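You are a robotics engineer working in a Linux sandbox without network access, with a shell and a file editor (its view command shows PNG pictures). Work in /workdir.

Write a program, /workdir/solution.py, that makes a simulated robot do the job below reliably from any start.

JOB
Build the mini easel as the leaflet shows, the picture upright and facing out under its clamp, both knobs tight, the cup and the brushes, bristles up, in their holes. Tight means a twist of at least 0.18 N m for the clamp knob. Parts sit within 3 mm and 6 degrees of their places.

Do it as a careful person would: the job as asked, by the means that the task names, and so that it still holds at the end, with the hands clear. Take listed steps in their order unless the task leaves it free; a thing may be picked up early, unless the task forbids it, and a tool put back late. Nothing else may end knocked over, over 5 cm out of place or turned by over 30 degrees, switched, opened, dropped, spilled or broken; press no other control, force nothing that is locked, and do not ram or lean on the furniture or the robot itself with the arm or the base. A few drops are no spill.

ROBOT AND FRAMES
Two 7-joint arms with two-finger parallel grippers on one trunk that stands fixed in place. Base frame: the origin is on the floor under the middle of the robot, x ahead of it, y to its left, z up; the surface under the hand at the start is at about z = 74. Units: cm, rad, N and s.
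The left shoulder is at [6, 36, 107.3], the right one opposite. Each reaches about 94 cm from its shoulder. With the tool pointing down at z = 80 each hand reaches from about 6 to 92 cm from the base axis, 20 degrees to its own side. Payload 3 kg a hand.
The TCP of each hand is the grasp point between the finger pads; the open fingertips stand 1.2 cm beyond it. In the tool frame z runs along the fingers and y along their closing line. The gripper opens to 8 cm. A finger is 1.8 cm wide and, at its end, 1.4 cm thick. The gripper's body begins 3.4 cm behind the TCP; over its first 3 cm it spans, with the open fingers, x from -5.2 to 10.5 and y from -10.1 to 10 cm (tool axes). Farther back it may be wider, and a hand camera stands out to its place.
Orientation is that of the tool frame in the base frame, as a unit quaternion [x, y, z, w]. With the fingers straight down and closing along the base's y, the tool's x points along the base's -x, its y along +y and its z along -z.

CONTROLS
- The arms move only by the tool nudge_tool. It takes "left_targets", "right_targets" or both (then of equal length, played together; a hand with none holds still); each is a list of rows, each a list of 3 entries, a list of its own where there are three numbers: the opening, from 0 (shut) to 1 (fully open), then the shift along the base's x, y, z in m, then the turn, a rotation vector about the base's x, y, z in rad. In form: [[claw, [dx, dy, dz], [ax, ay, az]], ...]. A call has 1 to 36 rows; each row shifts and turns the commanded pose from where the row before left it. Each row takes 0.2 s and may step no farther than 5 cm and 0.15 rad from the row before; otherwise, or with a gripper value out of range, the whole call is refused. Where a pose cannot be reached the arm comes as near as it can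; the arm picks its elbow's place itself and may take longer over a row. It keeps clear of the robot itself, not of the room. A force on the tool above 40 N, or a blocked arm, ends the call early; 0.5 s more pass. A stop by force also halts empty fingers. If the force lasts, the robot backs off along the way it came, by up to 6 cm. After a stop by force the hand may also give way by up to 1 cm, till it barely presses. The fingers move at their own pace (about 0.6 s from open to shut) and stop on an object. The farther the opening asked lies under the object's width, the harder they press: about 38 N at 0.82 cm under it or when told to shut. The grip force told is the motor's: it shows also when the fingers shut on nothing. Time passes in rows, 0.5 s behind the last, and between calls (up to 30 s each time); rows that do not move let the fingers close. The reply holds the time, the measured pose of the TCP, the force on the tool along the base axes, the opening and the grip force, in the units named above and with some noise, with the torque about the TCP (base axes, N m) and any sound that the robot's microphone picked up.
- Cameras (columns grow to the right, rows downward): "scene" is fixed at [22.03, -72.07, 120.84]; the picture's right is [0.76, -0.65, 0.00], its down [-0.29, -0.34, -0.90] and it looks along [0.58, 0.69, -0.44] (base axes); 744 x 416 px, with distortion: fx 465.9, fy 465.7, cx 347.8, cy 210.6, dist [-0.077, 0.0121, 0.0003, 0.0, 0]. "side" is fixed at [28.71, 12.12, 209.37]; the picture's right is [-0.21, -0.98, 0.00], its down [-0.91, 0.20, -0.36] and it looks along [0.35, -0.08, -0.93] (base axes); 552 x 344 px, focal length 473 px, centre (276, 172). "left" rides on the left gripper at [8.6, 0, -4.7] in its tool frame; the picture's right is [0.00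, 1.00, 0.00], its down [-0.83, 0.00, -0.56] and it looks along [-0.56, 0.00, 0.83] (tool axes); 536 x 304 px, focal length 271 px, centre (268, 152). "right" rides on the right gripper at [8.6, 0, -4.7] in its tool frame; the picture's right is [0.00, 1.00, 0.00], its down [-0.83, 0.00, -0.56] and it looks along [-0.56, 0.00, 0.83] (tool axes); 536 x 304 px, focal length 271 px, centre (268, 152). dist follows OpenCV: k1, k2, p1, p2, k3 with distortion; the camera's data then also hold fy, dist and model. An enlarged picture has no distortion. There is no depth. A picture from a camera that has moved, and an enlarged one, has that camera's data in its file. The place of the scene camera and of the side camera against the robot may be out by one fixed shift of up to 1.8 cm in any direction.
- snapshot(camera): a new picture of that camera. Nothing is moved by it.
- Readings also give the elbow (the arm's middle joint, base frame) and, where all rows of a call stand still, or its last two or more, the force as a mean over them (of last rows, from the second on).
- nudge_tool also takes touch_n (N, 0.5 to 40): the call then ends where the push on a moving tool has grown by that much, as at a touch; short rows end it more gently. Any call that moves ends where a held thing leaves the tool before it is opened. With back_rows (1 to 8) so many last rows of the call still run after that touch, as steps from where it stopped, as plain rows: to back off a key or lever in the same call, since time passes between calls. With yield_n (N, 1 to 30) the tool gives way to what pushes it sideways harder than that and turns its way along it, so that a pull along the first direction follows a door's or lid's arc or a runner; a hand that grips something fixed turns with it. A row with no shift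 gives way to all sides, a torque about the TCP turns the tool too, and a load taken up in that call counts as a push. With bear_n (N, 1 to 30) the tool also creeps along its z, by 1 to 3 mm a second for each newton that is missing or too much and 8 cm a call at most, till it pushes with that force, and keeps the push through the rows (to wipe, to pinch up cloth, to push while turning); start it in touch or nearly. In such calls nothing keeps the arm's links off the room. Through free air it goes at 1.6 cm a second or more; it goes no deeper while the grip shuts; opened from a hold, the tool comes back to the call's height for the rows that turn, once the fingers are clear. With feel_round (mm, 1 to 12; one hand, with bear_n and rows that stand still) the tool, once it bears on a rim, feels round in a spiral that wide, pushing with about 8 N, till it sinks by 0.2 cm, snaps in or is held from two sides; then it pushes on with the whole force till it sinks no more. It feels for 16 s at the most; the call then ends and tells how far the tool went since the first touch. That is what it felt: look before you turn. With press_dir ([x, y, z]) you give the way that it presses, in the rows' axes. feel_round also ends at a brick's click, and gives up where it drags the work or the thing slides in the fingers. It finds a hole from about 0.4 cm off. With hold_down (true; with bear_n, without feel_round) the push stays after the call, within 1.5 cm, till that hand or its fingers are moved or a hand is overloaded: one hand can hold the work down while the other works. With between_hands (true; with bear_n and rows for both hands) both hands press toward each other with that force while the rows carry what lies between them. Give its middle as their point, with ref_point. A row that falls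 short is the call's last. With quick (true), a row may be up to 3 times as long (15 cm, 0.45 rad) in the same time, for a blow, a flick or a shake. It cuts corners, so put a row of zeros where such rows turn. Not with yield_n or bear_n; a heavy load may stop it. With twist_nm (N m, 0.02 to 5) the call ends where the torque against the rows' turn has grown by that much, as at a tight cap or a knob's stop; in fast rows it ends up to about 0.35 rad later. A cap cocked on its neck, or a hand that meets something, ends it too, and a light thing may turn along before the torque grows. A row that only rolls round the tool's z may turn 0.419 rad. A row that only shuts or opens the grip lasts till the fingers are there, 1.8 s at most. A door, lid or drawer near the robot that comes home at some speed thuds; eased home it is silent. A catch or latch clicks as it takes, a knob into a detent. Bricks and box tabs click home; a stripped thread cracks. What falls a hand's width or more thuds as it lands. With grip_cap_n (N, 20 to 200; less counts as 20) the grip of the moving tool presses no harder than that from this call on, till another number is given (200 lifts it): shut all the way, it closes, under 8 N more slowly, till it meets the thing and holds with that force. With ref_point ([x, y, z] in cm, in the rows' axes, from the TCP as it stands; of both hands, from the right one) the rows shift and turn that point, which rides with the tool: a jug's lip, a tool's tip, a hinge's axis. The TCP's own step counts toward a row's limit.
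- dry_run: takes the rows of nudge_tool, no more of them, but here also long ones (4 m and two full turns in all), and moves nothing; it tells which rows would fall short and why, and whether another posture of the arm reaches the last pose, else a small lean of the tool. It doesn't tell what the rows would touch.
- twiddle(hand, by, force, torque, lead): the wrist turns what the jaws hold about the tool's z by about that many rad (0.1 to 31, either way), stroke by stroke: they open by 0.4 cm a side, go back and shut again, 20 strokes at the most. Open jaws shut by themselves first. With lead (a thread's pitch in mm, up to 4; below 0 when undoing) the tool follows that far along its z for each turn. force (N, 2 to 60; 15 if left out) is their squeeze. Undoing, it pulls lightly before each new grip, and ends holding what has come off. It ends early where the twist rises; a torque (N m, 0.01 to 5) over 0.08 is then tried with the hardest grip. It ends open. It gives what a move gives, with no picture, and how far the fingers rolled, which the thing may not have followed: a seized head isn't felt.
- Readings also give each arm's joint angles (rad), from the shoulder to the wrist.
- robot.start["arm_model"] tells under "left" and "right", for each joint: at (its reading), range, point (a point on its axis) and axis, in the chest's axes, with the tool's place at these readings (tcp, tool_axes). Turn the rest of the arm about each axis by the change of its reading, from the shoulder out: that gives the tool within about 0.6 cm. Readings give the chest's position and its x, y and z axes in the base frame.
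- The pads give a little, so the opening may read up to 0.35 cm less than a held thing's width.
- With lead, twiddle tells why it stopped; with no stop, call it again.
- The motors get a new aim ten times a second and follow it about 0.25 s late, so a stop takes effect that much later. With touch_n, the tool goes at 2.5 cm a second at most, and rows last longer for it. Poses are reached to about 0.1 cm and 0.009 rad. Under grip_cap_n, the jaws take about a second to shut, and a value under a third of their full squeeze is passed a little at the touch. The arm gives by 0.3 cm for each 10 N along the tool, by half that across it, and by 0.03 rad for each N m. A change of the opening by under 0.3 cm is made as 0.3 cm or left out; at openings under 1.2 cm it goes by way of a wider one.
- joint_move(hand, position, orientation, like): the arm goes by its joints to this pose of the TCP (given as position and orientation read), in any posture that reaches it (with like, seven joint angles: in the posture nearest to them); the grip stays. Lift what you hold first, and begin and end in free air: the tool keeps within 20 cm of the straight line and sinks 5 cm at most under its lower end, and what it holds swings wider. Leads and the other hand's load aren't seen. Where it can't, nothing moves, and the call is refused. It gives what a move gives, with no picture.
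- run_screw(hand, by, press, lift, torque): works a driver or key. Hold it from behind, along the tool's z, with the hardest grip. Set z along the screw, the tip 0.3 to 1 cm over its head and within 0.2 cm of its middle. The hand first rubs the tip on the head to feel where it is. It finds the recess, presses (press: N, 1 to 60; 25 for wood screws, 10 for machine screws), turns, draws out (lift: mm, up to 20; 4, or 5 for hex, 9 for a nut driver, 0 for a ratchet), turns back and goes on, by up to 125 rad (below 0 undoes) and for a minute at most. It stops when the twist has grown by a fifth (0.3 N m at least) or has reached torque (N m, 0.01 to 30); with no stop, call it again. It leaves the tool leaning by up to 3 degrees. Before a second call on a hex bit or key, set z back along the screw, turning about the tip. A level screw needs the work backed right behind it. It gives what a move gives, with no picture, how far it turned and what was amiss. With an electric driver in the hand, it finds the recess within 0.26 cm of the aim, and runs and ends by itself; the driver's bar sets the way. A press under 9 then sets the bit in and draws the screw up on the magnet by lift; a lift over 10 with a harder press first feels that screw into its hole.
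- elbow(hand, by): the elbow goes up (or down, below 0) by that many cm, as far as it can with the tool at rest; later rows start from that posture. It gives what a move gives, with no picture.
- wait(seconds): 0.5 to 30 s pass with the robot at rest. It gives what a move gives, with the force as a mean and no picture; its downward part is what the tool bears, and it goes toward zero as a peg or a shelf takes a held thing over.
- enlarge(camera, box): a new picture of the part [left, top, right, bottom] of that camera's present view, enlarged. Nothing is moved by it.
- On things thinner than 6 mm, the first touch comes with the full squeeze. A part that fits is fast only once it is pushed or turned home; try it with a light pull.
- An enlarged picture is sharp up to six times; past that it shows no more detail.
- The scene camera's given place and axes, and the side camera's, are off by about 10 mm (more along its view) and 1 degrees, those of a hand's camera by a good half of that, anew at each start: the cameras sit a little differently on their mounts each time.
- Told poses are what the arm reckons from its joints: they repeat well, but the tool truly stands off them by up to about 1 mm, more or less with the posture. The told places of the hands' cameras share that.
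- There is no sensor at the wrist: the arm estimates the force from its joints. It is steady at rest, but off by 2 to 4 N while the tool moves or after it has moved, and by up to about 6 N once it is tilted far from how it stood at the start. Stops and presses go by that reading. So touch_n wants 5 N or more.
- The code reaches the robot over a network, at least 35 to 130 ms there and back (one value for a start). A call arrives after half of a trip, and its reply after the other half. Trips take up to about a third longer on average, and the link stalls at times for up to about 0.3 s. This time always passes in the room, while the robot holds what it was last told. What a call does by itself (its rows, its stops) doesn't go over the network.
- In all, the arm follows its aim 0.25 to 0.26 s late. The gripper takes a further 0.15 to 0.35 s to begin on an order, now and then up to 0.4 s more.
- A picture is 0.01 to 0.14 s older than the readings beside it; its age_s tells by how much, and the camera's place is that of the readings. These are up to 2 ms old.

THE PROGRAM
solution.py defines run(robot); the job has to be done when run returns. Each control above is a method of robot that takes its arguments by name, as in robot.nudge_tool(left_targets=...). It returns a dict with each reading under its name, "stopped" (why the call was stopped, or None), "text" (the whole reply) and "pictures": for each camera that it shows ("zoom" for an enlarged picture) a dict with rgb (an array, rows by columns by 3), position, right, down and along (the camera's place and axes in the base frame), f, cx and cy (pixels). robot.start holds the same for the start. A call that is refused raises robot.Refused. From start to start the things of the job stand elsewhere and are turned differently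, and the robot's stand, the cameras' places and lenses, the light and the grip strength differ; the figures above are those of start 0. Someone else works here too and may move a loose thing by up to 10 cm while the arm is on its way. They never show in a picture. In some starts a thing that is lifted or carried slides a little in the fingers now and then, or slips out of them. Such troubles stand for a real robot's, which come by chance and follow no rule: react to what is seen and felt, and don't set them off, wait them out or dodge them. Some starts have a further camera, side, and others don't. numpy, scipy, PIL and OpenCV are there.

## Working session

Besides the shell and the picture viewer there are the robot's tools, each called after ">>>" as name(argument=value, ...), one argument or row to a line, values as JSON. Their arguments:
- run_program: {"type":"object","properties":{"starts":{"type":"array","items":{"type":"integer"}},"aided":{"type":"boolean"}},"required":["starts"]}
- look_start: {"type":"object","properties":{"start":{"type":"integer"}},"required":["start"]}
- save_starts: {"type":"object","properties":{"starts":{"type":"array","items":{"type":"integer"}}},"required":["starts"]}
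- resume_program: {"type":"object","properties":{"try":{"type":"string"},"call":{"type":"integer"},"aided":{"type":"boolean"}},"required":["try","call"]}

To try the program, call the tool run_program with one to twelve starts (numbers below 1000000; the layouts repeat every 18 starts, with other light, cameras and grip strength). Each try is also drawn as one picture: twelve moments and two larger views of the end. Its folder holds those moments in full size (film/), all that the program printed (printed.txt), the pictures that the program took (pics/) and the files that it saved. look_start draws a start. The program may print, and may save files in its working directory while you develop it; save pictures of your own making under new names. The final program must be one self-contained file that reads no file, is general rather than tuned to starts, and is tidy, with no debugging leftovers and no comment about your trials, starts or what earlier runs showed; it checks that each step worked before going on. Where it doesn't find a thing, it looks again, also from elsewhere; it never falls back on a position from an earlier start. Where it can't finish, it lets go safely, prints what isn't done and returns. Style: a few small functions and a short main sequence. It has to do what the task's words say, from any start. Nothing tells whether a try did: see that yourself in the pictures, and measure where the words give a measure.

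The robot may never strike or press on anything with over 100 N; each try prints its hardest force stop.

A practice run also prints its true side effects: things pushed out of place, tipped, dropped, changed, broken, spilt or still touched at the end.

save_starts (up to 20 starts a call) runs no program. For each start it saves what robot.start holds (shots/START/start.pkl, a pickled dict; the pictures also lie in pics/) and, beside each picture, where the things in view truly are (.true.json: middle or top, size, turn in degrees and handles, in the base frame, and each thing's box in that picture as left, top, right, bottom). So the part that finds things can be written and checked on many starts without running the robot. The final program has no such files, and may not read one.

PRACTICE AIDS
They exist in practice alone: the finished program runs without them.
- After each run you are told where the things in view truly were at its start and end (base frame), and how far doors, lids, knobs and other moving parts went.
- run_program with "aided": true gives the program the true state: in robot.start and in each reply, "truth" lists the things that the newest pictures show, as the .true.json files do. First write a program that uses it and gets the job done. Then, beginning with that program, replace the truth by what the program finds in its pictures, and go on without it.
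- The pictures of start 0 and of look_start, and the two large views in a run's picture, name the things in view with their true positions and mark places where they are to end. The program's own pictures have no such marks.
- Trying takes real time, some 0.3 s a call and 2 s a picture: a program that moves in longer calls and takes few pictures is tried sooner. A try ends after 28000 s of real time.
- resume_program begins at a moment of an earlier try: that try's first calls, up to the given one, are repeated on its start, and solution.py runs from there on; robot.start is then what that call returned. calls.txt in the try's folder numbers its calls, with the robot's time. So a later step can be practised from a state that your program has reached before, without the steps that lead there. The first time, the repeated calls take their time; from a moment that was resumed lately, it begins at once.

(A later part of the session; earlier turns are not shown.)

View /workdir/runs/009_start2/film.png

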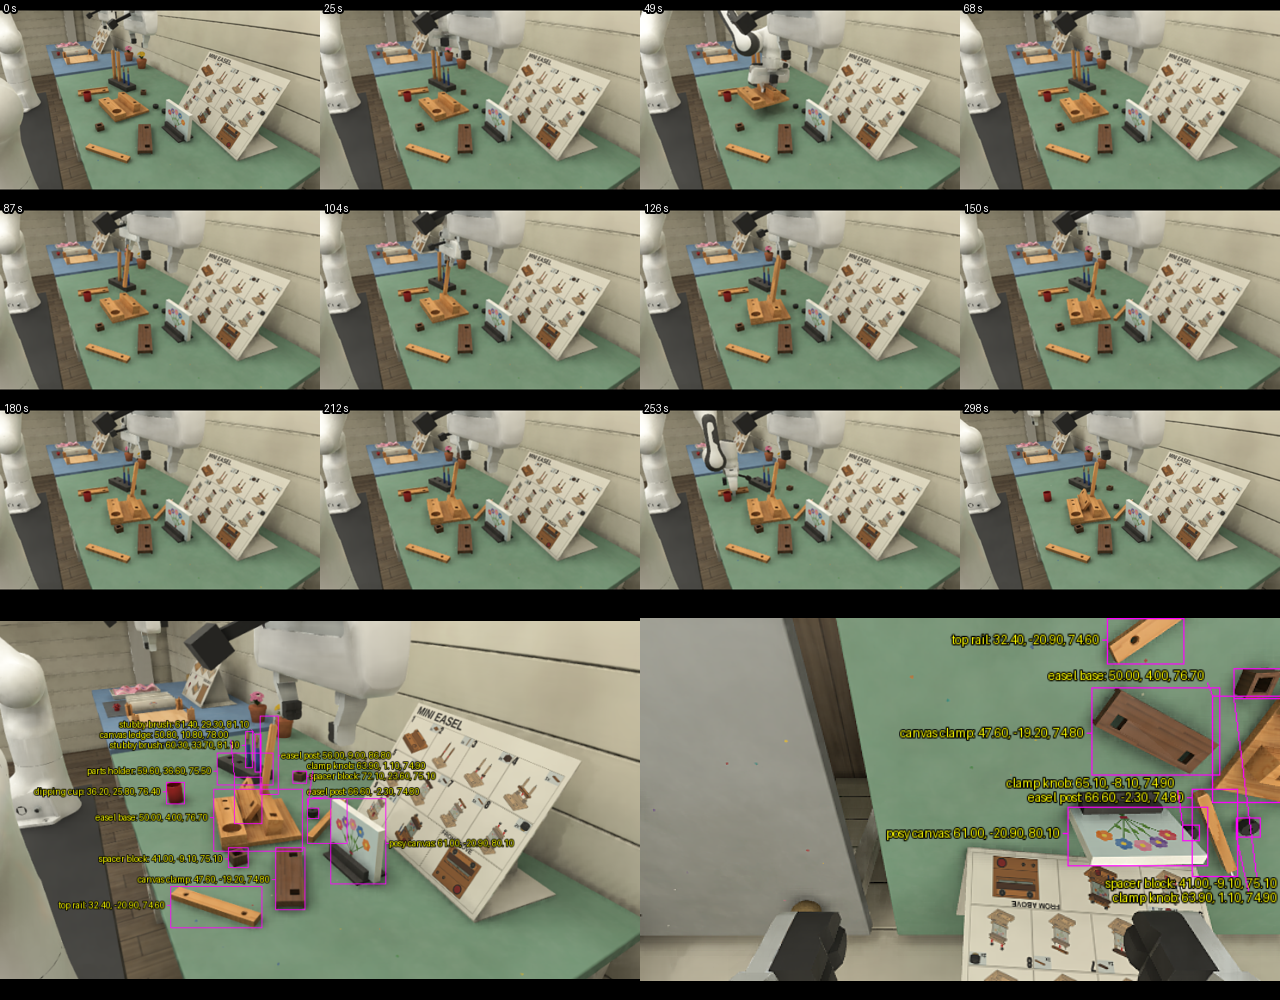

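```bash
cd /workdir; ls; wc -l src/* dev.py x1.py
```

```text
dev.py
e1.py
e2.py
e3.py
e4.py
geo1.py
geo2.py
geo3.py
geo4.py
he.pkl
lib0.py
mont.py
pics
runs
shots
showlog.py
solution.py
src
start0
view
vis0.py
x1.py
  187 src/1_shapes.py
  119 src/2_vision.py
  104 src/3_arm.py
   45 dev.py
   94 x1.py
  549 total
```

```bash
cd /workdir; cat src/1_shapes.py src/2_vision.py
```

```text
"""Builds the mini easel with two arms and their hand cameras.

Lengths are in cm, poses are 4 x 4 matrices in the robot's base frame. Every part has an
edge model that is fitted to the pictures: on the table, in the fingers and in its seat.
"""
from itertools import product

import cv2
import numpy as np
from numpy import pi
from numpy.linalg import inv, norm
from scipy.spatial.transform import Rotation


class Trouble(Exception):
    """A step did not work."""


# ---------------------------------------------------------------- frames

def frame(at=(0, 0, 0), turn=(0, 0, 0)):
    pose = np.eye(4)
    pose[:3, :3] = Rotation.from_rotvec(turn).as_matrix()
    pose[:3, 3] = at
    return pose


def shift(x=0.0, y=0.0, z=0.0):
    return frame((x, y, z))


def turned(x=0.0, y=0.0, z=0.0):
    return frame(turn=(x, y, z))


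def apply(pose, points):
    return np.asarray(points, float) @ pose[:3, :3].T + pose[:3, 3]


def turn_of(pose):
    return Rotation.from_matrix(pose[:3, :3]).as_rotvec()


def heading(pose):
    return np.arctan2(pose[1, 0], pose[0, 0])


def wrap(angle):
    return (angle + pi) % (2 * pi) - pi


def gap(a, b):
    """Distance and angle between two poses."""
    return norm(a[:3, 3] - b[:3, 3]), norm(turn_of(inv(a) @ b))


DOWN = np.diag([-1.0, 1.0, -1.0, 1.0])


def tool_at(point, yaw=0.0, lean=0.0):
    """Fingers down at a point; a positive lean swings their tips away from the camera."""
    return frame(point, (0, 0, yaw)) @ turned(y=-lean) @ DOWN


# ---------------------------------------------------------------- the parts

class Shape:
    """Points on a part's edges (for the pictures), its convex solids, and points on its skin."""

    def __init__(self, spacing=0.25):
        self.spacing = spacing
        self.edge, self.way, self.skin = np.zeros((3, 0, 3))
        self.solids, self.tubes = [], []

    def line(self, a, b):
        a, b = np.asarray(a, float), np.asarray(b, float)
        count = int(np.clip(norm(b - a) / self.spacing, 2, 40))
        self.edge = np.vstack([self.edge, np.linspace(a, b, count + 2)[1:-1]])
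        self.way = np.vstack([self.way, np.tile((b - a) / norm(b - a), (count, 1))])

    def loop(self, corners):
        for a, b in zip(corners, np.roll(corners, -1, 0)):
            self.line(a, b)
        return self

    def square(self, middle, width, pose=np.eye(4)):
        return self.loop(apply(pose, np.c_[polygon(4, width / 2 ** 0.5, pi / 4), np.zeros(4)] + middle))

    def ring(self, middle, radius):
        spokes = np.c_[polygon(32 if radius < 1 else 48, 1.0), np.zeros(32 if radius < 1 else 48)]
        self.edge = np.vstack([self.edge, middle + radius * spokes])
        self.way = np.vstack([self.way, np.cross([0, 0, 1], spokes)])
        return self

    def prism(self, outline, z, pose=np.eye(4), edges="low top side"):
        low, top = (apply(pose, np.c_[outline, np.full(len(outline), h)]) for h in z)
        for name, corners in (("low", low), ("top", top)):
            if name in edges:
                self.loop(corners)
        if "side" in edges:
            for a, b in zip(low, top):
                self.line(a, b)
        up, after = pose[:3, 2], np.roll(low, -1, 0)
        out = np.cross(after - low, up)
        out /= norm(out, axis=1)[:, None]
        self.solids.append((np.vstack([out, up, -up]), np.r_[(out * low).sum(1), up @ top[0], -up @ low[0]]))
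        rim = np.vstack([np.linspace(a, b, int(norm(b - a) / 1.5) + 1, endpoint=False) for a, b in zip(low, after)])
        levels = np.linspace(0, z[1] - z[0], int((z[1] - z[0]) / 1.5) + 2)
        self.skin = np.vstack([self.skin] + [rim + h * up for h in levels])
        return self

    def box(self, x, y, z, pose=np.eye(4), edges="low top side"):
        return self.prism([(x[1], y[1]), (x[0], y[1]), (x[0], y[0]), (x[1], y[0])], z, pose, edges)

    def tube(self, radius, z):
        self.tubes.append((radius, z))
        return self.prism(polygon(12, radius), z, edges="")

    def outline(self, eye):
        """Edge points and their directions as seen from eye, with the flanks of round pieces."""
        points, ways = [self.edge], [self.way]
        for (radius, z), side in product(self.tubes, (1, -1)):
            angle = np.arctan2(eye[1], eye[0]) + side * np.arccos(min(0.99, radius / (norm(eye[:2]) + 1e-9)))
            heights = np.linspace(z[0], z[1], int((z[1] - z[0]) / self.spacing) + 2)[1:-1]
            points.append(np.c_[np.tile(polygon(1, radius, angle), (len(heights), 1)), heights])
            ways.append(np.tile([0.0, 0.0, 1.0], (len(heights), 1)))
        return np.vstack(points), np.vstack(ways)

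    def hides(self, points, eye, swell=-0.03):
        hidden = np.zeros(len(points), bool)
        for normals, offsets in self.solids:
            slope = (eye - points) @ normals.T + 1e-12
            meets = (offsets + swell - points @ normals.T) / slope
            hidden |= np.where(slope < 0, meets, 0).max(1) < np.where(slope > 0, meets, 1).min(1)
        return hidden


def polygon(corners, radius, start=0.0):
    angles = start + np.arange(corners) * 2 * pi / corners
    return radius * np.c_[np.cos(angles), np.sin(angles)]


def both(half):
    return -half, half


# Each part's origin is the middle of its underside; x runs along it and y toward its back.
BLOCK = frame((0, 3.365, 5.11), (-np.radians(10), 0, 0))   # top of the base's leaning socket block
TRAY = 3.35
CUP_HOLE = shift(6.2, -5.96, TRAY)
BRUSH_HOLES = shift(-8.0, -5.96, TRAY), shift(-3.5, -5.96, TRAY)
POST_X = -6.0, 6.0
POST_WOOD, POST_TIP = 20.7, 22.7
LEDGE_HOLES, CLAMP_HOLES = 1.0, 0.85


def make_shapes():
    base = Shape(0.3).box(both(10), both(8.75), (0.3, 1.3))
    base.box(both(10), (-8.75, -3.27), (1.3, TRAY), edges="top side")
    base.box(both(8.5), both(1.7), (-3.5, 0), BLOCK, edges="top side").ring(CUP_HOLE[:3, 3], 2.06)
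    ledge = Shape().box(both(8.5), both(2.6), (0, 1.2)).box(both(8.5), (-2.6, -2.02), (1.2, 1.88), edges="top side")
    clamp = Shape().box(both(8.5), both(2.55), (0.5, 1.7))
    for lip in ((-2.55, -2.05), (2.05, 2.55)):
        clamp.box(both(8.5), lip, (0, 0.5), edges="low side")
    rail = Shape().box(both(8.5), both(1.2), (0, 1.2))
    for x, hole in zip(POST_X, BRUSH_HOLES):
        base.square((x, 0, -0.02), 1.63, BLOCK).ring(hole[:3, 3], 0.63)
        ledge.square((x, LEDGE_HOLES, 1.18), 1.69)
        clamp.square((x, CLAMP_HOLES, 1.68), 1.69)
        rail.ring((x, 0, 1.2), 0.5)
    post = Shape(0.3).box(both(0.8), both(0.8), (0.2, 20.1), edges="low side").square((0, 0, POST_WOOD), 1.24)
    post.box(both(0.6), both(0.6), (20.1, POST_WOOD), edges="").tube(0.28, (POST_WOOD, POST_TIP))
    stand = Shape().box(both(6), both(3.5), (0, 0.6))
    for wall in ((-2.1, -0.9), (0.9, 2.1)):
        stand.box(both(6), wall, (0.6, 2.6), edges="top side")
    return dict(
        base=base, ledge=ledge, clamp=clamp, rail=rail, post=post, stand=stand,
        spacer=Shape(0.15).box(both(1.5), both(1.5), (0, 2.2)).square((0, 0, 2.18), 1.8),
        knob=Shape(0.15).prism(polygon(10, 1.4), (0.6, 1.9), edges="low top").ring((0, 0, 1.9), 0.33).tube(0.8, (0, 0.6)),
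        cup=Shape(0.15).tube(2.0, (0, 4.8)).ring((0, 0, 4.8), 2.0).ring((0, 0, 4.8), 1.79).ring((0, 0, 0.1), 2.0),
        brush=Shape(0.2).tube(0.6, (0.4, 7.0)).tube(0.5, (9.45, 11.0)).ring((0, 0, 9.45), 0.5)
        .prism(polygon(8, 0.5), (7.0, 13.5), edges=""),
        canvas=Shape().box(both(7.5), both(0.8), (0, 11)),
        rack=Shape(0.3).box(both(10), both(3.5), (0, 3)))


SHAPES = make_shapes()


# ---------------------------------------------------------------- fitting shapes to pictures

def camera_pose(picture):
    axes = np.array([picture["right"], picture["down"], picture["along"]]).T
    return frame(picture["position"], Rotation.from_matrix(axes).as_rotvec())


class View:
    """A picture of a hand's camera with the tool's pose at that moment."""

    def __init__(self, arm, picture):
        self.arm, self.rgb, self.focal = arm, picture["rgb"], picture["f"]
        self.centre = np.array([picture["cx"], picture["cy"]]) - 0.5
        self.tool = camera_pose(picture) @ inv(arm.told_mount)
        self.tool[:3, 3] = arm.pose[:3, 3]
        self.fingers = finger_shape(arm.width)
        self.image = cv2.GaussianBlur(np.sqrt(self.rgb.astype("f4") / 255), (0, 0), 0.7)

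    @property
    def camera(self):
        return self.tool @ self.arm.mount

    def pixels(self, seen):
        return self.focal * seen[..., :2] / np.maximum(seen[..., 2:], 1e-3) + self.centre

    def sample(self, image, pixels):
        pixels = pixels.astype("f4")
        return cv2.remap(image, pixels[..., 0], pixels[..., 1], cv2.INTER_LINEAR, borderMode=cv2.BORDER_REPLICATE)

    def shows(self, points, blockers=()):
        """Which of these points lie in the picture with nothing known in front of them."""
        seen = apply(inv(self.camera), points)
        pixels = self.pixels(seen)
        free = (seen[:, 2] > 1) & (pixels > 3).all(1) & (pixels < np.array(self.rgb.shape[1::-1]) - 4).all(1)
        for shape, pose, swell in [(self.fingers, self.tool, 0.1)] + [(*b, -0.03) for b in blockers]:
            back = inv(pose)
            free[free] = ~shape.hides(apply(back, points[free]), apply(back, self.camera[:3, 3]), swell)
        return free

    def nearest_edges(self, pixels, normals, reach):
        """Offset along each normal to the best colour edge within reach, and that edge's strength."""
        steps = np.arange(-np.ceil(reach) - 2, np.ceil(reach) + 2.1, 0.5)
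        lines = pixels[:, None] + steps[:, None] * normals[:, None]
        along = normals[:, None, ::-1] * (1, -1)
        profile = sum(self.sample(self.image, lines + k * along) for k in (-2, 0, 2)) / 3
        slope, steps = norm(profile[:, 4:] - profile[:, :-4], axis=2), steps[3:-3]
        before, here, after = slope[:, :-2], slope[:, 1:-1], slope[:, 2:]
        merit = np.sqrt(here) * np.exp(-(steps / reach) ** 2) * ((here >= after) & (here > before))
        best = np.arange(len(merit)), merit.argmax(1)
        fine = 0.25 * (before - after)[best] / np.minimum((before - 2 * here + after)[best], -1e-9)
        return steps[best[1]] + np.clip(fine, -0.5, 0.5), here[best] * (merit[best] > 0)


def finger_shape(width):
    fingers = Shape()
    for y in ((width / 2, width / 2 + 2.0), (-width / 2 - 2.0, -width / 2)):
        fingers.box(both(0.95), y, (-3.4, 1.2), edges="")
    return fingers


def match_edges(view, shape, pose, reach, blockers):
    """For the visible edge points: place, the direction in space that the picture measures, miss and weight."""
    camera = view.camera
    points, ways = shape.outline(apply(inv(pose), camera[:3, 3]))
    points, ways = apply(pose, points), ways @ pose[:3, :3].T
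    free = view.shows(points, [(shape, pose), *blockers])
    if free.sum() < 4:
        return None
    points, ways = points[free], ways[free]
    seen = apply(inv(camera), points)
    pixels = view.pixels(seen)
    along = view.pixels(apply(inv(camera), points + 0.01 * ways)) - pixels
    normals = along[:, ::-1] * (-1, 1) / (norm(along, axis=1)[:, None] + 1e-9)
    window = max(2.0, reach * view.focal / np.median(seen[:, 2]))
    miss, strength = view.nearest_edges(pixels, normals, window)
    slope = view.focal / seen[:, 2:] * np.c_[normals, -(normals * seen[:, :2]).sum(1) / seen[:, 2]]
    unit = window / 3
    return points, slope @ camera[:3, :3].T / unit, miss / unit, np.clip((strength - 0.015) / 0.05, 0, 1)


def levers(points, slopes, pivot):
    """How the measured misses change when the points shift and turn with the pivot frame."""
    local = slopes @ pivot[:3, :3]
    return np.c_[local, np.cross(apply(inv(pivot), points), local)]


FLAT = (1, 1, 0, 0, 0, 0.3)                         # freedom of a part that lies on the table
MOUNT_PLAY = (1, 1, 1, 0.02, 0.02, 0.02)


def fit(shape, pose, views, play=FLAT, reach=0.6, pivot=None, blockers=(), calibrate=False):
    """Moves pose till the shape's edges lie on those in the views; gives it with the share that matches.

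    play is the doubt in the three shifts and turns of the pivot frame. With calibrate, the
    camera's seat on its hand is fitted as well.
    """
    pivot = pose if pivot is None else pivot
    stiffness = 1 / (np.r_[play, np.multiply(MOUNT_PLAY, calibrate)] + 1e-6) ** 2
    total, share = np.zeros(12), 0.0
    for window in np.geomspace(reach, 0.06, 8):
        found = [(v, match_edges(v, shape, pose, window, blockers)) for v in views]
        found = [(np.c_[levers(*m[:2], pivot), -levers(*m[:2], v.camera)], m[2], m[3]) for v, m in found if m]
        if not found:
            return pose, 0.0
        jacobian, miss, weight = (np.concatenate(column) for column in zip(*found))
        step = np.zeros(12)
        for _ in range(8):
            trust = 0.1 * weight / (1 + (miss - jacobian @ step) ** 2) ** 2
            step = np.linalg.solve(jacobian.T @ (jacobian * trust[:, None]) + np.diag(stiffness),
                                   jacobian.T @ (trust * miss) - stiffness * total)
        total += step
        moved = pivot @ frame(step[:3], step[3:6])
        pose, pivot = moved @ inv(pivot) @ pose, moved
        if calibrate:
            views[0].arm.mount = views[0].arm.mount @ frame(step[6:9], step[9:])
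        share = np.mean(weight * (abs(miss - jacobian @ step) < 2))
    return pose, share
```

```bash
cd /workdir; cat src/3_arm.py dev.py x1.py
```

```text
# ---------------------------------------------------------------- the arms

class Arm:
    """One arm: its readings, its commanded pose, its camera and its kinematics."""

    def __init__(self, robot, name):
        self.robot, self.name, self.side = robot, name, 1 if name == "left" else -1
        start, picture = robot.start, robot.start["pictures"][name]
        model = start["arm_model"][name]
        self.axes, self.rest, self.limits = np.array(model["axis"]), np.array(model["at"]), np.array(model["range"])
        self.pivots = np.array(model["point"]) + start["chest position"]
        self.rest_tool = frame(np.add(model["tcp"], start["chest position"]),
                               Rotation.from_matrix(np.transpose(model["tool_axes"])).as_rotvec())
        self.told_mount = inv(self.rest_tool) @ camera_pose(picture)
        self.mount = self.told_mount.copy()
        self.lens = picture["f"], np.array([picture["cx"], picture["cy"]]), np.array(picture["rgb"].shape[1::-1])
        self.read(start)
        self.aim, self.claw = self.pose, 1.0

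    def read(self, reply):
        self.pose = frame(reply[self.name + "_position"],
                          Rotation.from_quat(reply[self.name + "_orientation"]).as_rotvec())
        self.force = np.array(reply[self.name + "_ft_force"])
        self.width = reply[self.name + "_gripper_width"]
        self.joints = np.array(reply[self.name + "_joint angles"])
        self.reply = reply
        return reply

    def bearing(self, pose):
        return np.arctan2(pose[..., 1, 3] - self.pivots[0, 1], pose[..., 0, 3] - self.pivots[0, 0])

    def split(self, pose):
        """A pose as place, tilt and yaw, the yaw within the range of the wrist."""
        axis = np.cross([0, 0, -1], pose[:3, 2])
        tilt = axis / (norm(axis) + 1e-12) * np.arccos(np.clip(-pose[2, 2], -1, 1))
        middle = self.bearing(pose) + self.side * self.limits[6].mean()
        return np.r_[pose[:3, 3], tilt, middle + wrap(heading(turned(*-tilt) @ pose @ DOWN) - middle)]

    def path(self, start, goal, step, turn_step, ease=False):
        a, b = self.split(start), self.split(goal)
        count = max(norm((b - a)[:3]) / step, (norm((b - a)[3:6]) + abs(b - a)[6]) / turn_step)
        count = max(1, int(np.ceil(count * (1.5 if ease else 1))))
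        shares = np.arange(1, count + 1) / count
        if ease:
            shares = shares ** 2 * (3 - 2 * shares)
        return [frame(p[:3], p[3:6]) @ turned(z=p[6]) @ DOWN for p in a + shares[:, None] * (b - a)]

    def play(self, poses, **options):
        """Sends the tool through these poses; gives the reason if the call was stopped."""
        for first in range(0, len(poses), 36):
            batch = poses[first:first + 36]
            rows = [[self.claw, ((b - a)[:3, 3] / 100).tolist(), turn_of(b @ inv(a)).tolist()]
                    for a, b in zip([self.aim] + batch, batch)]
            stopped = self.read(self.robot.nudge_tool(**{self.name + "_targets": rows}, **options))["stopped"]
            off = gap(self.pose, batch[-1])
            self.aim = self.pose if stopped or off[0] > 0.2 or off[1] > 0.015 else batch[-1]
            if stopped:
                return stopped
        return None

    def go(self, *goals, step=4.0, **options):
        poses = []
        for goal in goals:
            poses += self.path(poses[-1] if poses else self.aim, goal, step, 0.13, ease=True)
        return self.play(poses, **options)

    def settle(self, goal):
        """Brings the tool to rest on a pose more closely than one move does."""
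        self.go(goal, step=1.5)
        for _ in range(4):
            self.rest_for()
            if gap(self.pose, goal)[0] < 0.05 and gap(self.pose, goal)[1] < 0.005:
                return
            self.aim = self.pose
            self.play([goal @ shift(z=-0.3), goal @ shift(z=-0.15), goal])
        self.rest_for()

    def grip(self, width, **options):
        self.claw = float(np.clip(width / 8, 0, 1))
        self.play([self.aim], **options)

    def rest_for(self, seconds=0.5):
        return self.read(self.robot.wait(seconds=seconds))

    def look(self, points=None, margin=1.0):
        """A picture of the resting hand's camera, enlarged to show these points."""
        if points is None:
            return View(self, self.read(self.robot.snapshot(camera=self.name))["pictures"][self.name])
        focal, centre, size = self.lens
        seen = apply(inv(self.pose @ self.mount), points)
        seen = seen[seen[:, 2] > 1]
        pixels = np.clip(focal * seen[:, :2] / seen[:, 2:] + centre, 0, size)
        span = np.ptp(pixels, axis=0) + 2 * margin * focal / seen[:, 2].mean()
        half = size / 2 * np.clip((span / size).max(), 1 / 6, 1)
        middle = np.clip((pixels.min(0) + pixels.max(0)) / 2, half, size - half)
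        box = np.r_[middle - half, middle + half].tolist()
        return View(self, self.robot.enlarge(camera=self.name, box=box)["pictures"]["zoom"])

    def vantage(self, point, distance, yaw, lean):
        """The tool pose from which the camera looks straight at a point."""
        tool = tool_at((0, 0, 0), yaw, lean)
        return shift(*(point - apply(tool @ self.mount, (0, 0, distance)))) @ tool


# ======== development hooks ========
import pickle, time, sys, traceback
np.set_printoptions(precision=2, suppress=True, linewidth=170)
_LOG = open('log.txt', 'w'); _N = [0]; _CALL = [0]
def say(*a):
    print(f'[{_CALL[0]}]', *a, file=_LOG, flush=True)
def six(T): return np.r_[T[:3, 3], np.degrees(turn_of(T))]
def overlay(view, items, blockers=(), k=1.5):
    im = cv2.resize(view.rgb[..., ::-1], None, fx=k, fy=k, interpolation=cv2.INTER_CUBIC)
    for (shape, pose), col in zip(items, [(255, 0, 255), (0, 255, 255), (255, 255, 0)] * 9):
        P = apply(pose, shape.outline(apply(inv(pose), view.camera[:3, 3]))[0])
        P = P[view.shows(P, [(shape, pose), *blockers])]
        for u in view.pixels(apply(inv(view.camera), P)):
            cv2.circle(im, tuple(np.round(((u + 0.5) * k - 0.5) * 8).astype(int).tolist()), 9, col, -1, cv2.LINE_AA, 3)
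    return im
_fit = fit
def fit(shape, pose, views, *a, **k):
    out, share = _fit(shape, pose, views, *a, **k)
    name = next((n for n, s in SHAPES.items() if s is shape), 'shape')
    _N[0] += 1
    say(f'  fit#{_N[0]} {name} share {share:.2f} moved', six(inv(pose) @ out), 'at', out[:3, 3])
    ims = [overlay(v, [(shape, out)], k.get('blockers', ())) for v in views[:4]]
    cv2.imwrite(f'fit{_N[0]:03d}_{name}.jpg', np.vstack(ims), [1, 88])
    return out, share
class Spy:
    def __init__(s, r): s._r = r; s.start = r.start; s.Refused = r.Refused; s.truth = r.start.get('truth')
    def __getattr__(s, n):
        f = getattr(s._r, n)
        def call(**k):
            rep = f(**k); _CALL[0] += 1
            if rep.get('truth') is not None: s.truth = rep['truth']
            extra = [l for l in rep['text'].split('\n') if not l.startswith(('left_', 'right_', 't:', 'chest', 'taken')) and 'joints allow' not in l and 'of its own' not in l and 'every row' not in l]
            if rep['stopped'] or extra: say('   >', n, {a: b for a, b in k.items() if 'targets' not in a}, rep['stopped'], extra)
            return rep
        return call
NAMES = {'easel base': 'base', 'easel post': 'post', 'spacer block': 'spacer', 'stubby brush': 'brush', 'canvas ledge': 'ledge', 'posy canvas': 'canvas', 'canvas clamp': 'clamp', 'top rail': 'rail', 'dipping cup': 'cup', 'clamp knob': 'knob', 'canvas holder': 'stand', 'parts holder': 'rack', 'easel leaflet': 'leaflet'}
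def true_poses(truth):
    out = {}
    for t in truth: out.setdefault(NAMES.get(t['name'], t['name']), []).append(frame((*t['centre'][:2], t['foot_top_z'][0]), (0, 0, np.radians(t['yaw']))))
    return out
def tell(robot, *kinds):
    for t in robot.truth or []:
        if NAMES.get(t['name']) in kinds: say('   TRUE', {k: v for k, v in t.items() if k != 'size'})
def scene_zoom(robot, P, rad, cam='scene'):
    p = robot.start['pictures'].get(cam) or SCENE[cam]
    v = apply(inv(camera_pose(p)), P); u = p['f'] * v[:2] / v[2] + [p['cx'], p['cy']]; h = p['f'] * rad / v[2]
    size = np.array(p['rgb'].shape[1::-1]); half = np.array([h * size[0] / size[1], h]); u = np.clip(u, half, size - half)
    return robot.enlarge(camera=cam, box=np.r_[u - half, u + half].tolist())
def park(arm):
    arm.go(shift(z=max(0, 112 - arm.aim[2, 3])) @ arm.aim, tool_at((38, 45 * arm.side, 112)))
def calibrate(arm, base):
    views = []
    for yaw, lean in ((0, 0), (0, -0.45), (1.5, 0), (1.5, -0.45), (2.4, 0), (-0.7, -0.2)):
        arm.go(arm.vantage(base[:3, 3] + (0, 0, 3), 32, -arm.side * yaw, lean)); arm.rest_for()
        views.append(arm.look(apply(base, SHAPES['base'].skin), 1.5))
    for reach in (1.2, 0.4):
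        base, share = fit(SHAPES['base'], base, views, (1, 1, 0.3, 0, 0, 0.1), reach, calibrate=True)
    say('mount', six(inv(arm.told_mount) @ arm.mount))
    return base
def state(arm, tag): say(tag, 'pose-aim', six(inv(arm.aim) @ arm.pose), 'pos', arm.pose[:3, 3], 'F', arm.force, 'w', arm.width, 'q', arm.joints)
def run(robot):
    robot = Spy(robot); L, R = Arm(robot, 'left'), Arm(robot, 'right'); T = true_poses(robot.start['truth'])
    park(R); base = calibrate(L, T['base'][0]); tz = base[2, 3]
    # move the base by 7 cm and turn it by 40 degrees and back
    grasp = BLOCK @ shift(z=-1.6) @ turned(z=0) @ DOWN
    L.grip(6); L.go(shift(z=8) @ base @ grasp); L.go(base @ grasp, step=1.5); state(L, 'at block'); L.grip(0); state(L, 'gripped')
    L.go(shift(z=6) @ base @ grasp, step=1.5); L.rest_for(1); state(L, 'lifted'); scene_zoom(robot, L.pose[:3, 3], 14); tell(robot, 'base')
    new = frame((49, 7, tz), (0, 0, -pi / 2))
    L.go(shift(z=6) @ new @ grasp, step=2); L.go(shift(z=0.5) @ new @ grasp, step=1.5)
    say(L.play(L.path(L.aim, shift(z=-0.5) @ new @ grasp, 0.15, 0.1), touch_n=8)); state(L, 'down')
    L.grip(6); L.go(shift(z=10) @ L.aim); scene_zoom(robot, new[:3, 3], 14); tell(robot, 'base')
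    L.go(L.vantage(new[:3, 3], 30, 0, 0)); L.rest_for()
    base, _ = fit(SHAPES['base'], new, [L.look(apply(new, SHAPES['base'].skin))])
    # first post
    for k, x in enumerate((-6, 6)):
        post = sorted(T['post'], key=lambda p: -p[1, 3])[k].copy(); post[2, 3] = tz + 0.4
        views = []
        for yaw in (-0.5, 0.7):
            L.go(L.vantage(apply(post, (0, 0, 16)), 30, yaw, 0.1)); L.rest_for(); views.append(L.look(apply(post, SHAPES['post'].skin)))
        post, _ = fit(SHAPES['post'], post, views, (1, 1, 0.1, 0.02, 0.02, 0.1), 0.4)
        grasp = shift(z=19.8) @ turned(z=pi / 2) @ DOWN
        L.grip(4); L.go(shift(z=6) @ post @ grasp); L.go(post @ grasp, step=1); state(L, 'at post'); L.grip(0); state(L, 'gripped')
        scene_zoom(robot, L.pose[:3, 3] + (0, 0, 5), 14)
        L.go(shift(z=9) @ post @ grasp, step=1.5); state(L, 'lifted')
        goal = base @ BLOCK @ shift(x=x)
        L.go(shift(z=4) @ goal @ grasp); L.go(goal @ shift(z=1.5) @ grasp); L.rest_for()
        held = L.pose @ inv(grasp)
        views = [L.look(apply(held, [(0, 0, 0), (0, 0, 18)])), L.look(apply(held, [(0, 0, -2), (0, 0, 3)]))]
        held, _ = fit(SHAPES['post'], held, views, (0.2, 0.03, 0.2, 0.005, 0.04, 0.01), 0.4, pivot=L.pose)
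        scene_zoom(robot, held[:3, 3], 4)
        grasp = inv(held) @ views[0].tool; say('grasp', six(grasp))
        L.settle(goal @ shift(z=0.4) @ grasp); state(L, 'above')
        st = L.play(L.path(L.aim, L.aim @ shift(z=4.6), 0.25, 0.1), touch_n=8)
        say('depth', six(inv(goal) @ L.pose @ inv(grasp)), L.force, st)
        L.grip(4); L.go(L.aim @ shift(z=-6))
    seat = base @ BLOCK
    def posts(arm, seat, yaws=(-0.7, 0.5)):
        views = []
        for yaw in yaws:
            arm.go(arm.vantage(apply(seat, (0, 0, 13)), 28, yaw * arm.side, -0.1)); arm.rest_for(); views.append(arm.look(apply(seat, list(product((-7, 7), (0,), (0, 19.5))))))
        for x in POST_X:
            p, _ = fit(SHAPES['post'], seat @ shift(x, 0, -3.6), views, (0.05, 0.05, 0.2, 0.03, 0.03, 0.03), 0.5)
            say('post', six(inv(seat) @ p), 'tip', apply(inv(seat) @ p, (0, 0, 22.7))); yield p
    P = list(posts(L, seat))
    def pick(arm, kind, pose, grasp, opening, lift=5):
        arm.grip(opening); arm.go(shift(z=max(0, 105 - arm.aim[2, 3])) @ arm.aim, shift(z=105 - (pose @ grasp)[2, 3]) @ pose @ grasp, shift(z=12) @ pose @ grasp); arm.rest_for()
        pose, _ = fit(SHAPES[kind], pose, [arm.look(apply(pose, SHAPES[kind].skin))], reach=0.3)
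        arm.go(shift(z=3) @ pose @ grasp); arm.settle(pose @ grasp); state(arm, 'at ' + kind); arm.grip(0); state(arm, 'gripped')
        arm.go(shift(z=lift) @ arm.aim, step=1.5)
    def inhand(arm, kind, grasp):
        arm.rest_for(); held = arm.pose @ inv(grasp)
        v = arm.look(apply(held, SHAPES[kind].skin), 0.5)
        held, _ = fit(SHAPES[kind], v.tool @ inv(grasp), [v], (0.2, 0.03, 0.2, 0.005, 0.04, 0.01), 0.3, pivot=v.tool)
        return inv(held) @ v.tool
    def put(arm, kind, grasp, goal, above, below, opening, high=110):
        arm.go(shift(z=high - arm.aim[2, 3]) @ arm.aim, shift(z=high - (goal @ shift(z=above + 1.5) @ grasp)[2, 3]) @ goal @ shift(z=above + 1.5) @ grasp, goal @ shift(z=above + 1.5) @ grasp)
        grasp = inhand(arm, kind, grasp); arm.settle(goal @ shift(z=above) @ grasp); state(arm, 'above'); scene_zoom(robot, (goal @ shift(z=above))[:3, 3], 7)
        st = arm.play(arm.path(arm.aim, goal @ shift(z=below) @ grasp, 0.25, 0.1), touch_n=8)
        say('depth', six(inv(goal) @ arm.pose @ inv(grasp)), arm.force, st); scene_zoom(robot, (goal @ shift(z=below))[:3, 3], 7)
        if opening: arm.grip(opening); arm.go(goal @ shift(z=6) @ inv(goal) @ arm.aim); scene_zoom(robot, apply(seat, (0, 0, 9)), 15); tell(robot, kind)
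        return grasp
    def near(pose, n, yaw):
        return min((pose @ turned(z=2 * pi * k / n) for k in range(n)), key=lambda p: abs(wrap(heading(p) - yaw)))
    def level(pose): pose = pose.copy(); pose[2, 3] = tz; return pose
    for k in (0, 1):
        g = shift(z=1.4) @ DOWN
        pick(L, 'spacer', near(level(T['spacer'][k]), 4, -0.5), g, 5)
        put(L, 'spacer', g, near(P[k] @ shift(z=20.7), 4, 0), 2.3, -2.2, 4)
    P = list(posts(L, seat))
    mid = seat.copy(); mid[:3, 3] = np.mean([apply(p, (0, 0, 20.7)) for p in P], 0)
    g = shift(z=1.35) @ DOWN
    say(L.split(level(T['ledge'][0]) @ g), L.split(mid @ g))
    pick(L, 'ledge', level(T['ledge'][0]), g, 7.5)
    put(L, 'ledge', g, mid @ shift(y=-LEDGE_HOLES), 2.3, -2.2, 6.5)
    L.go(L.vantage(apply(seat, (0, 0, 8)), 32, 0, 0.2)); L.rest_for(); L.look(apply(seat, list(product((-8, 8), (0,), (0, 19.5)))))
    park(L)
    pickle.dump(dict(L=L.mount, base=base, start=robot.start), open('state.pkl', 'wb'))
```

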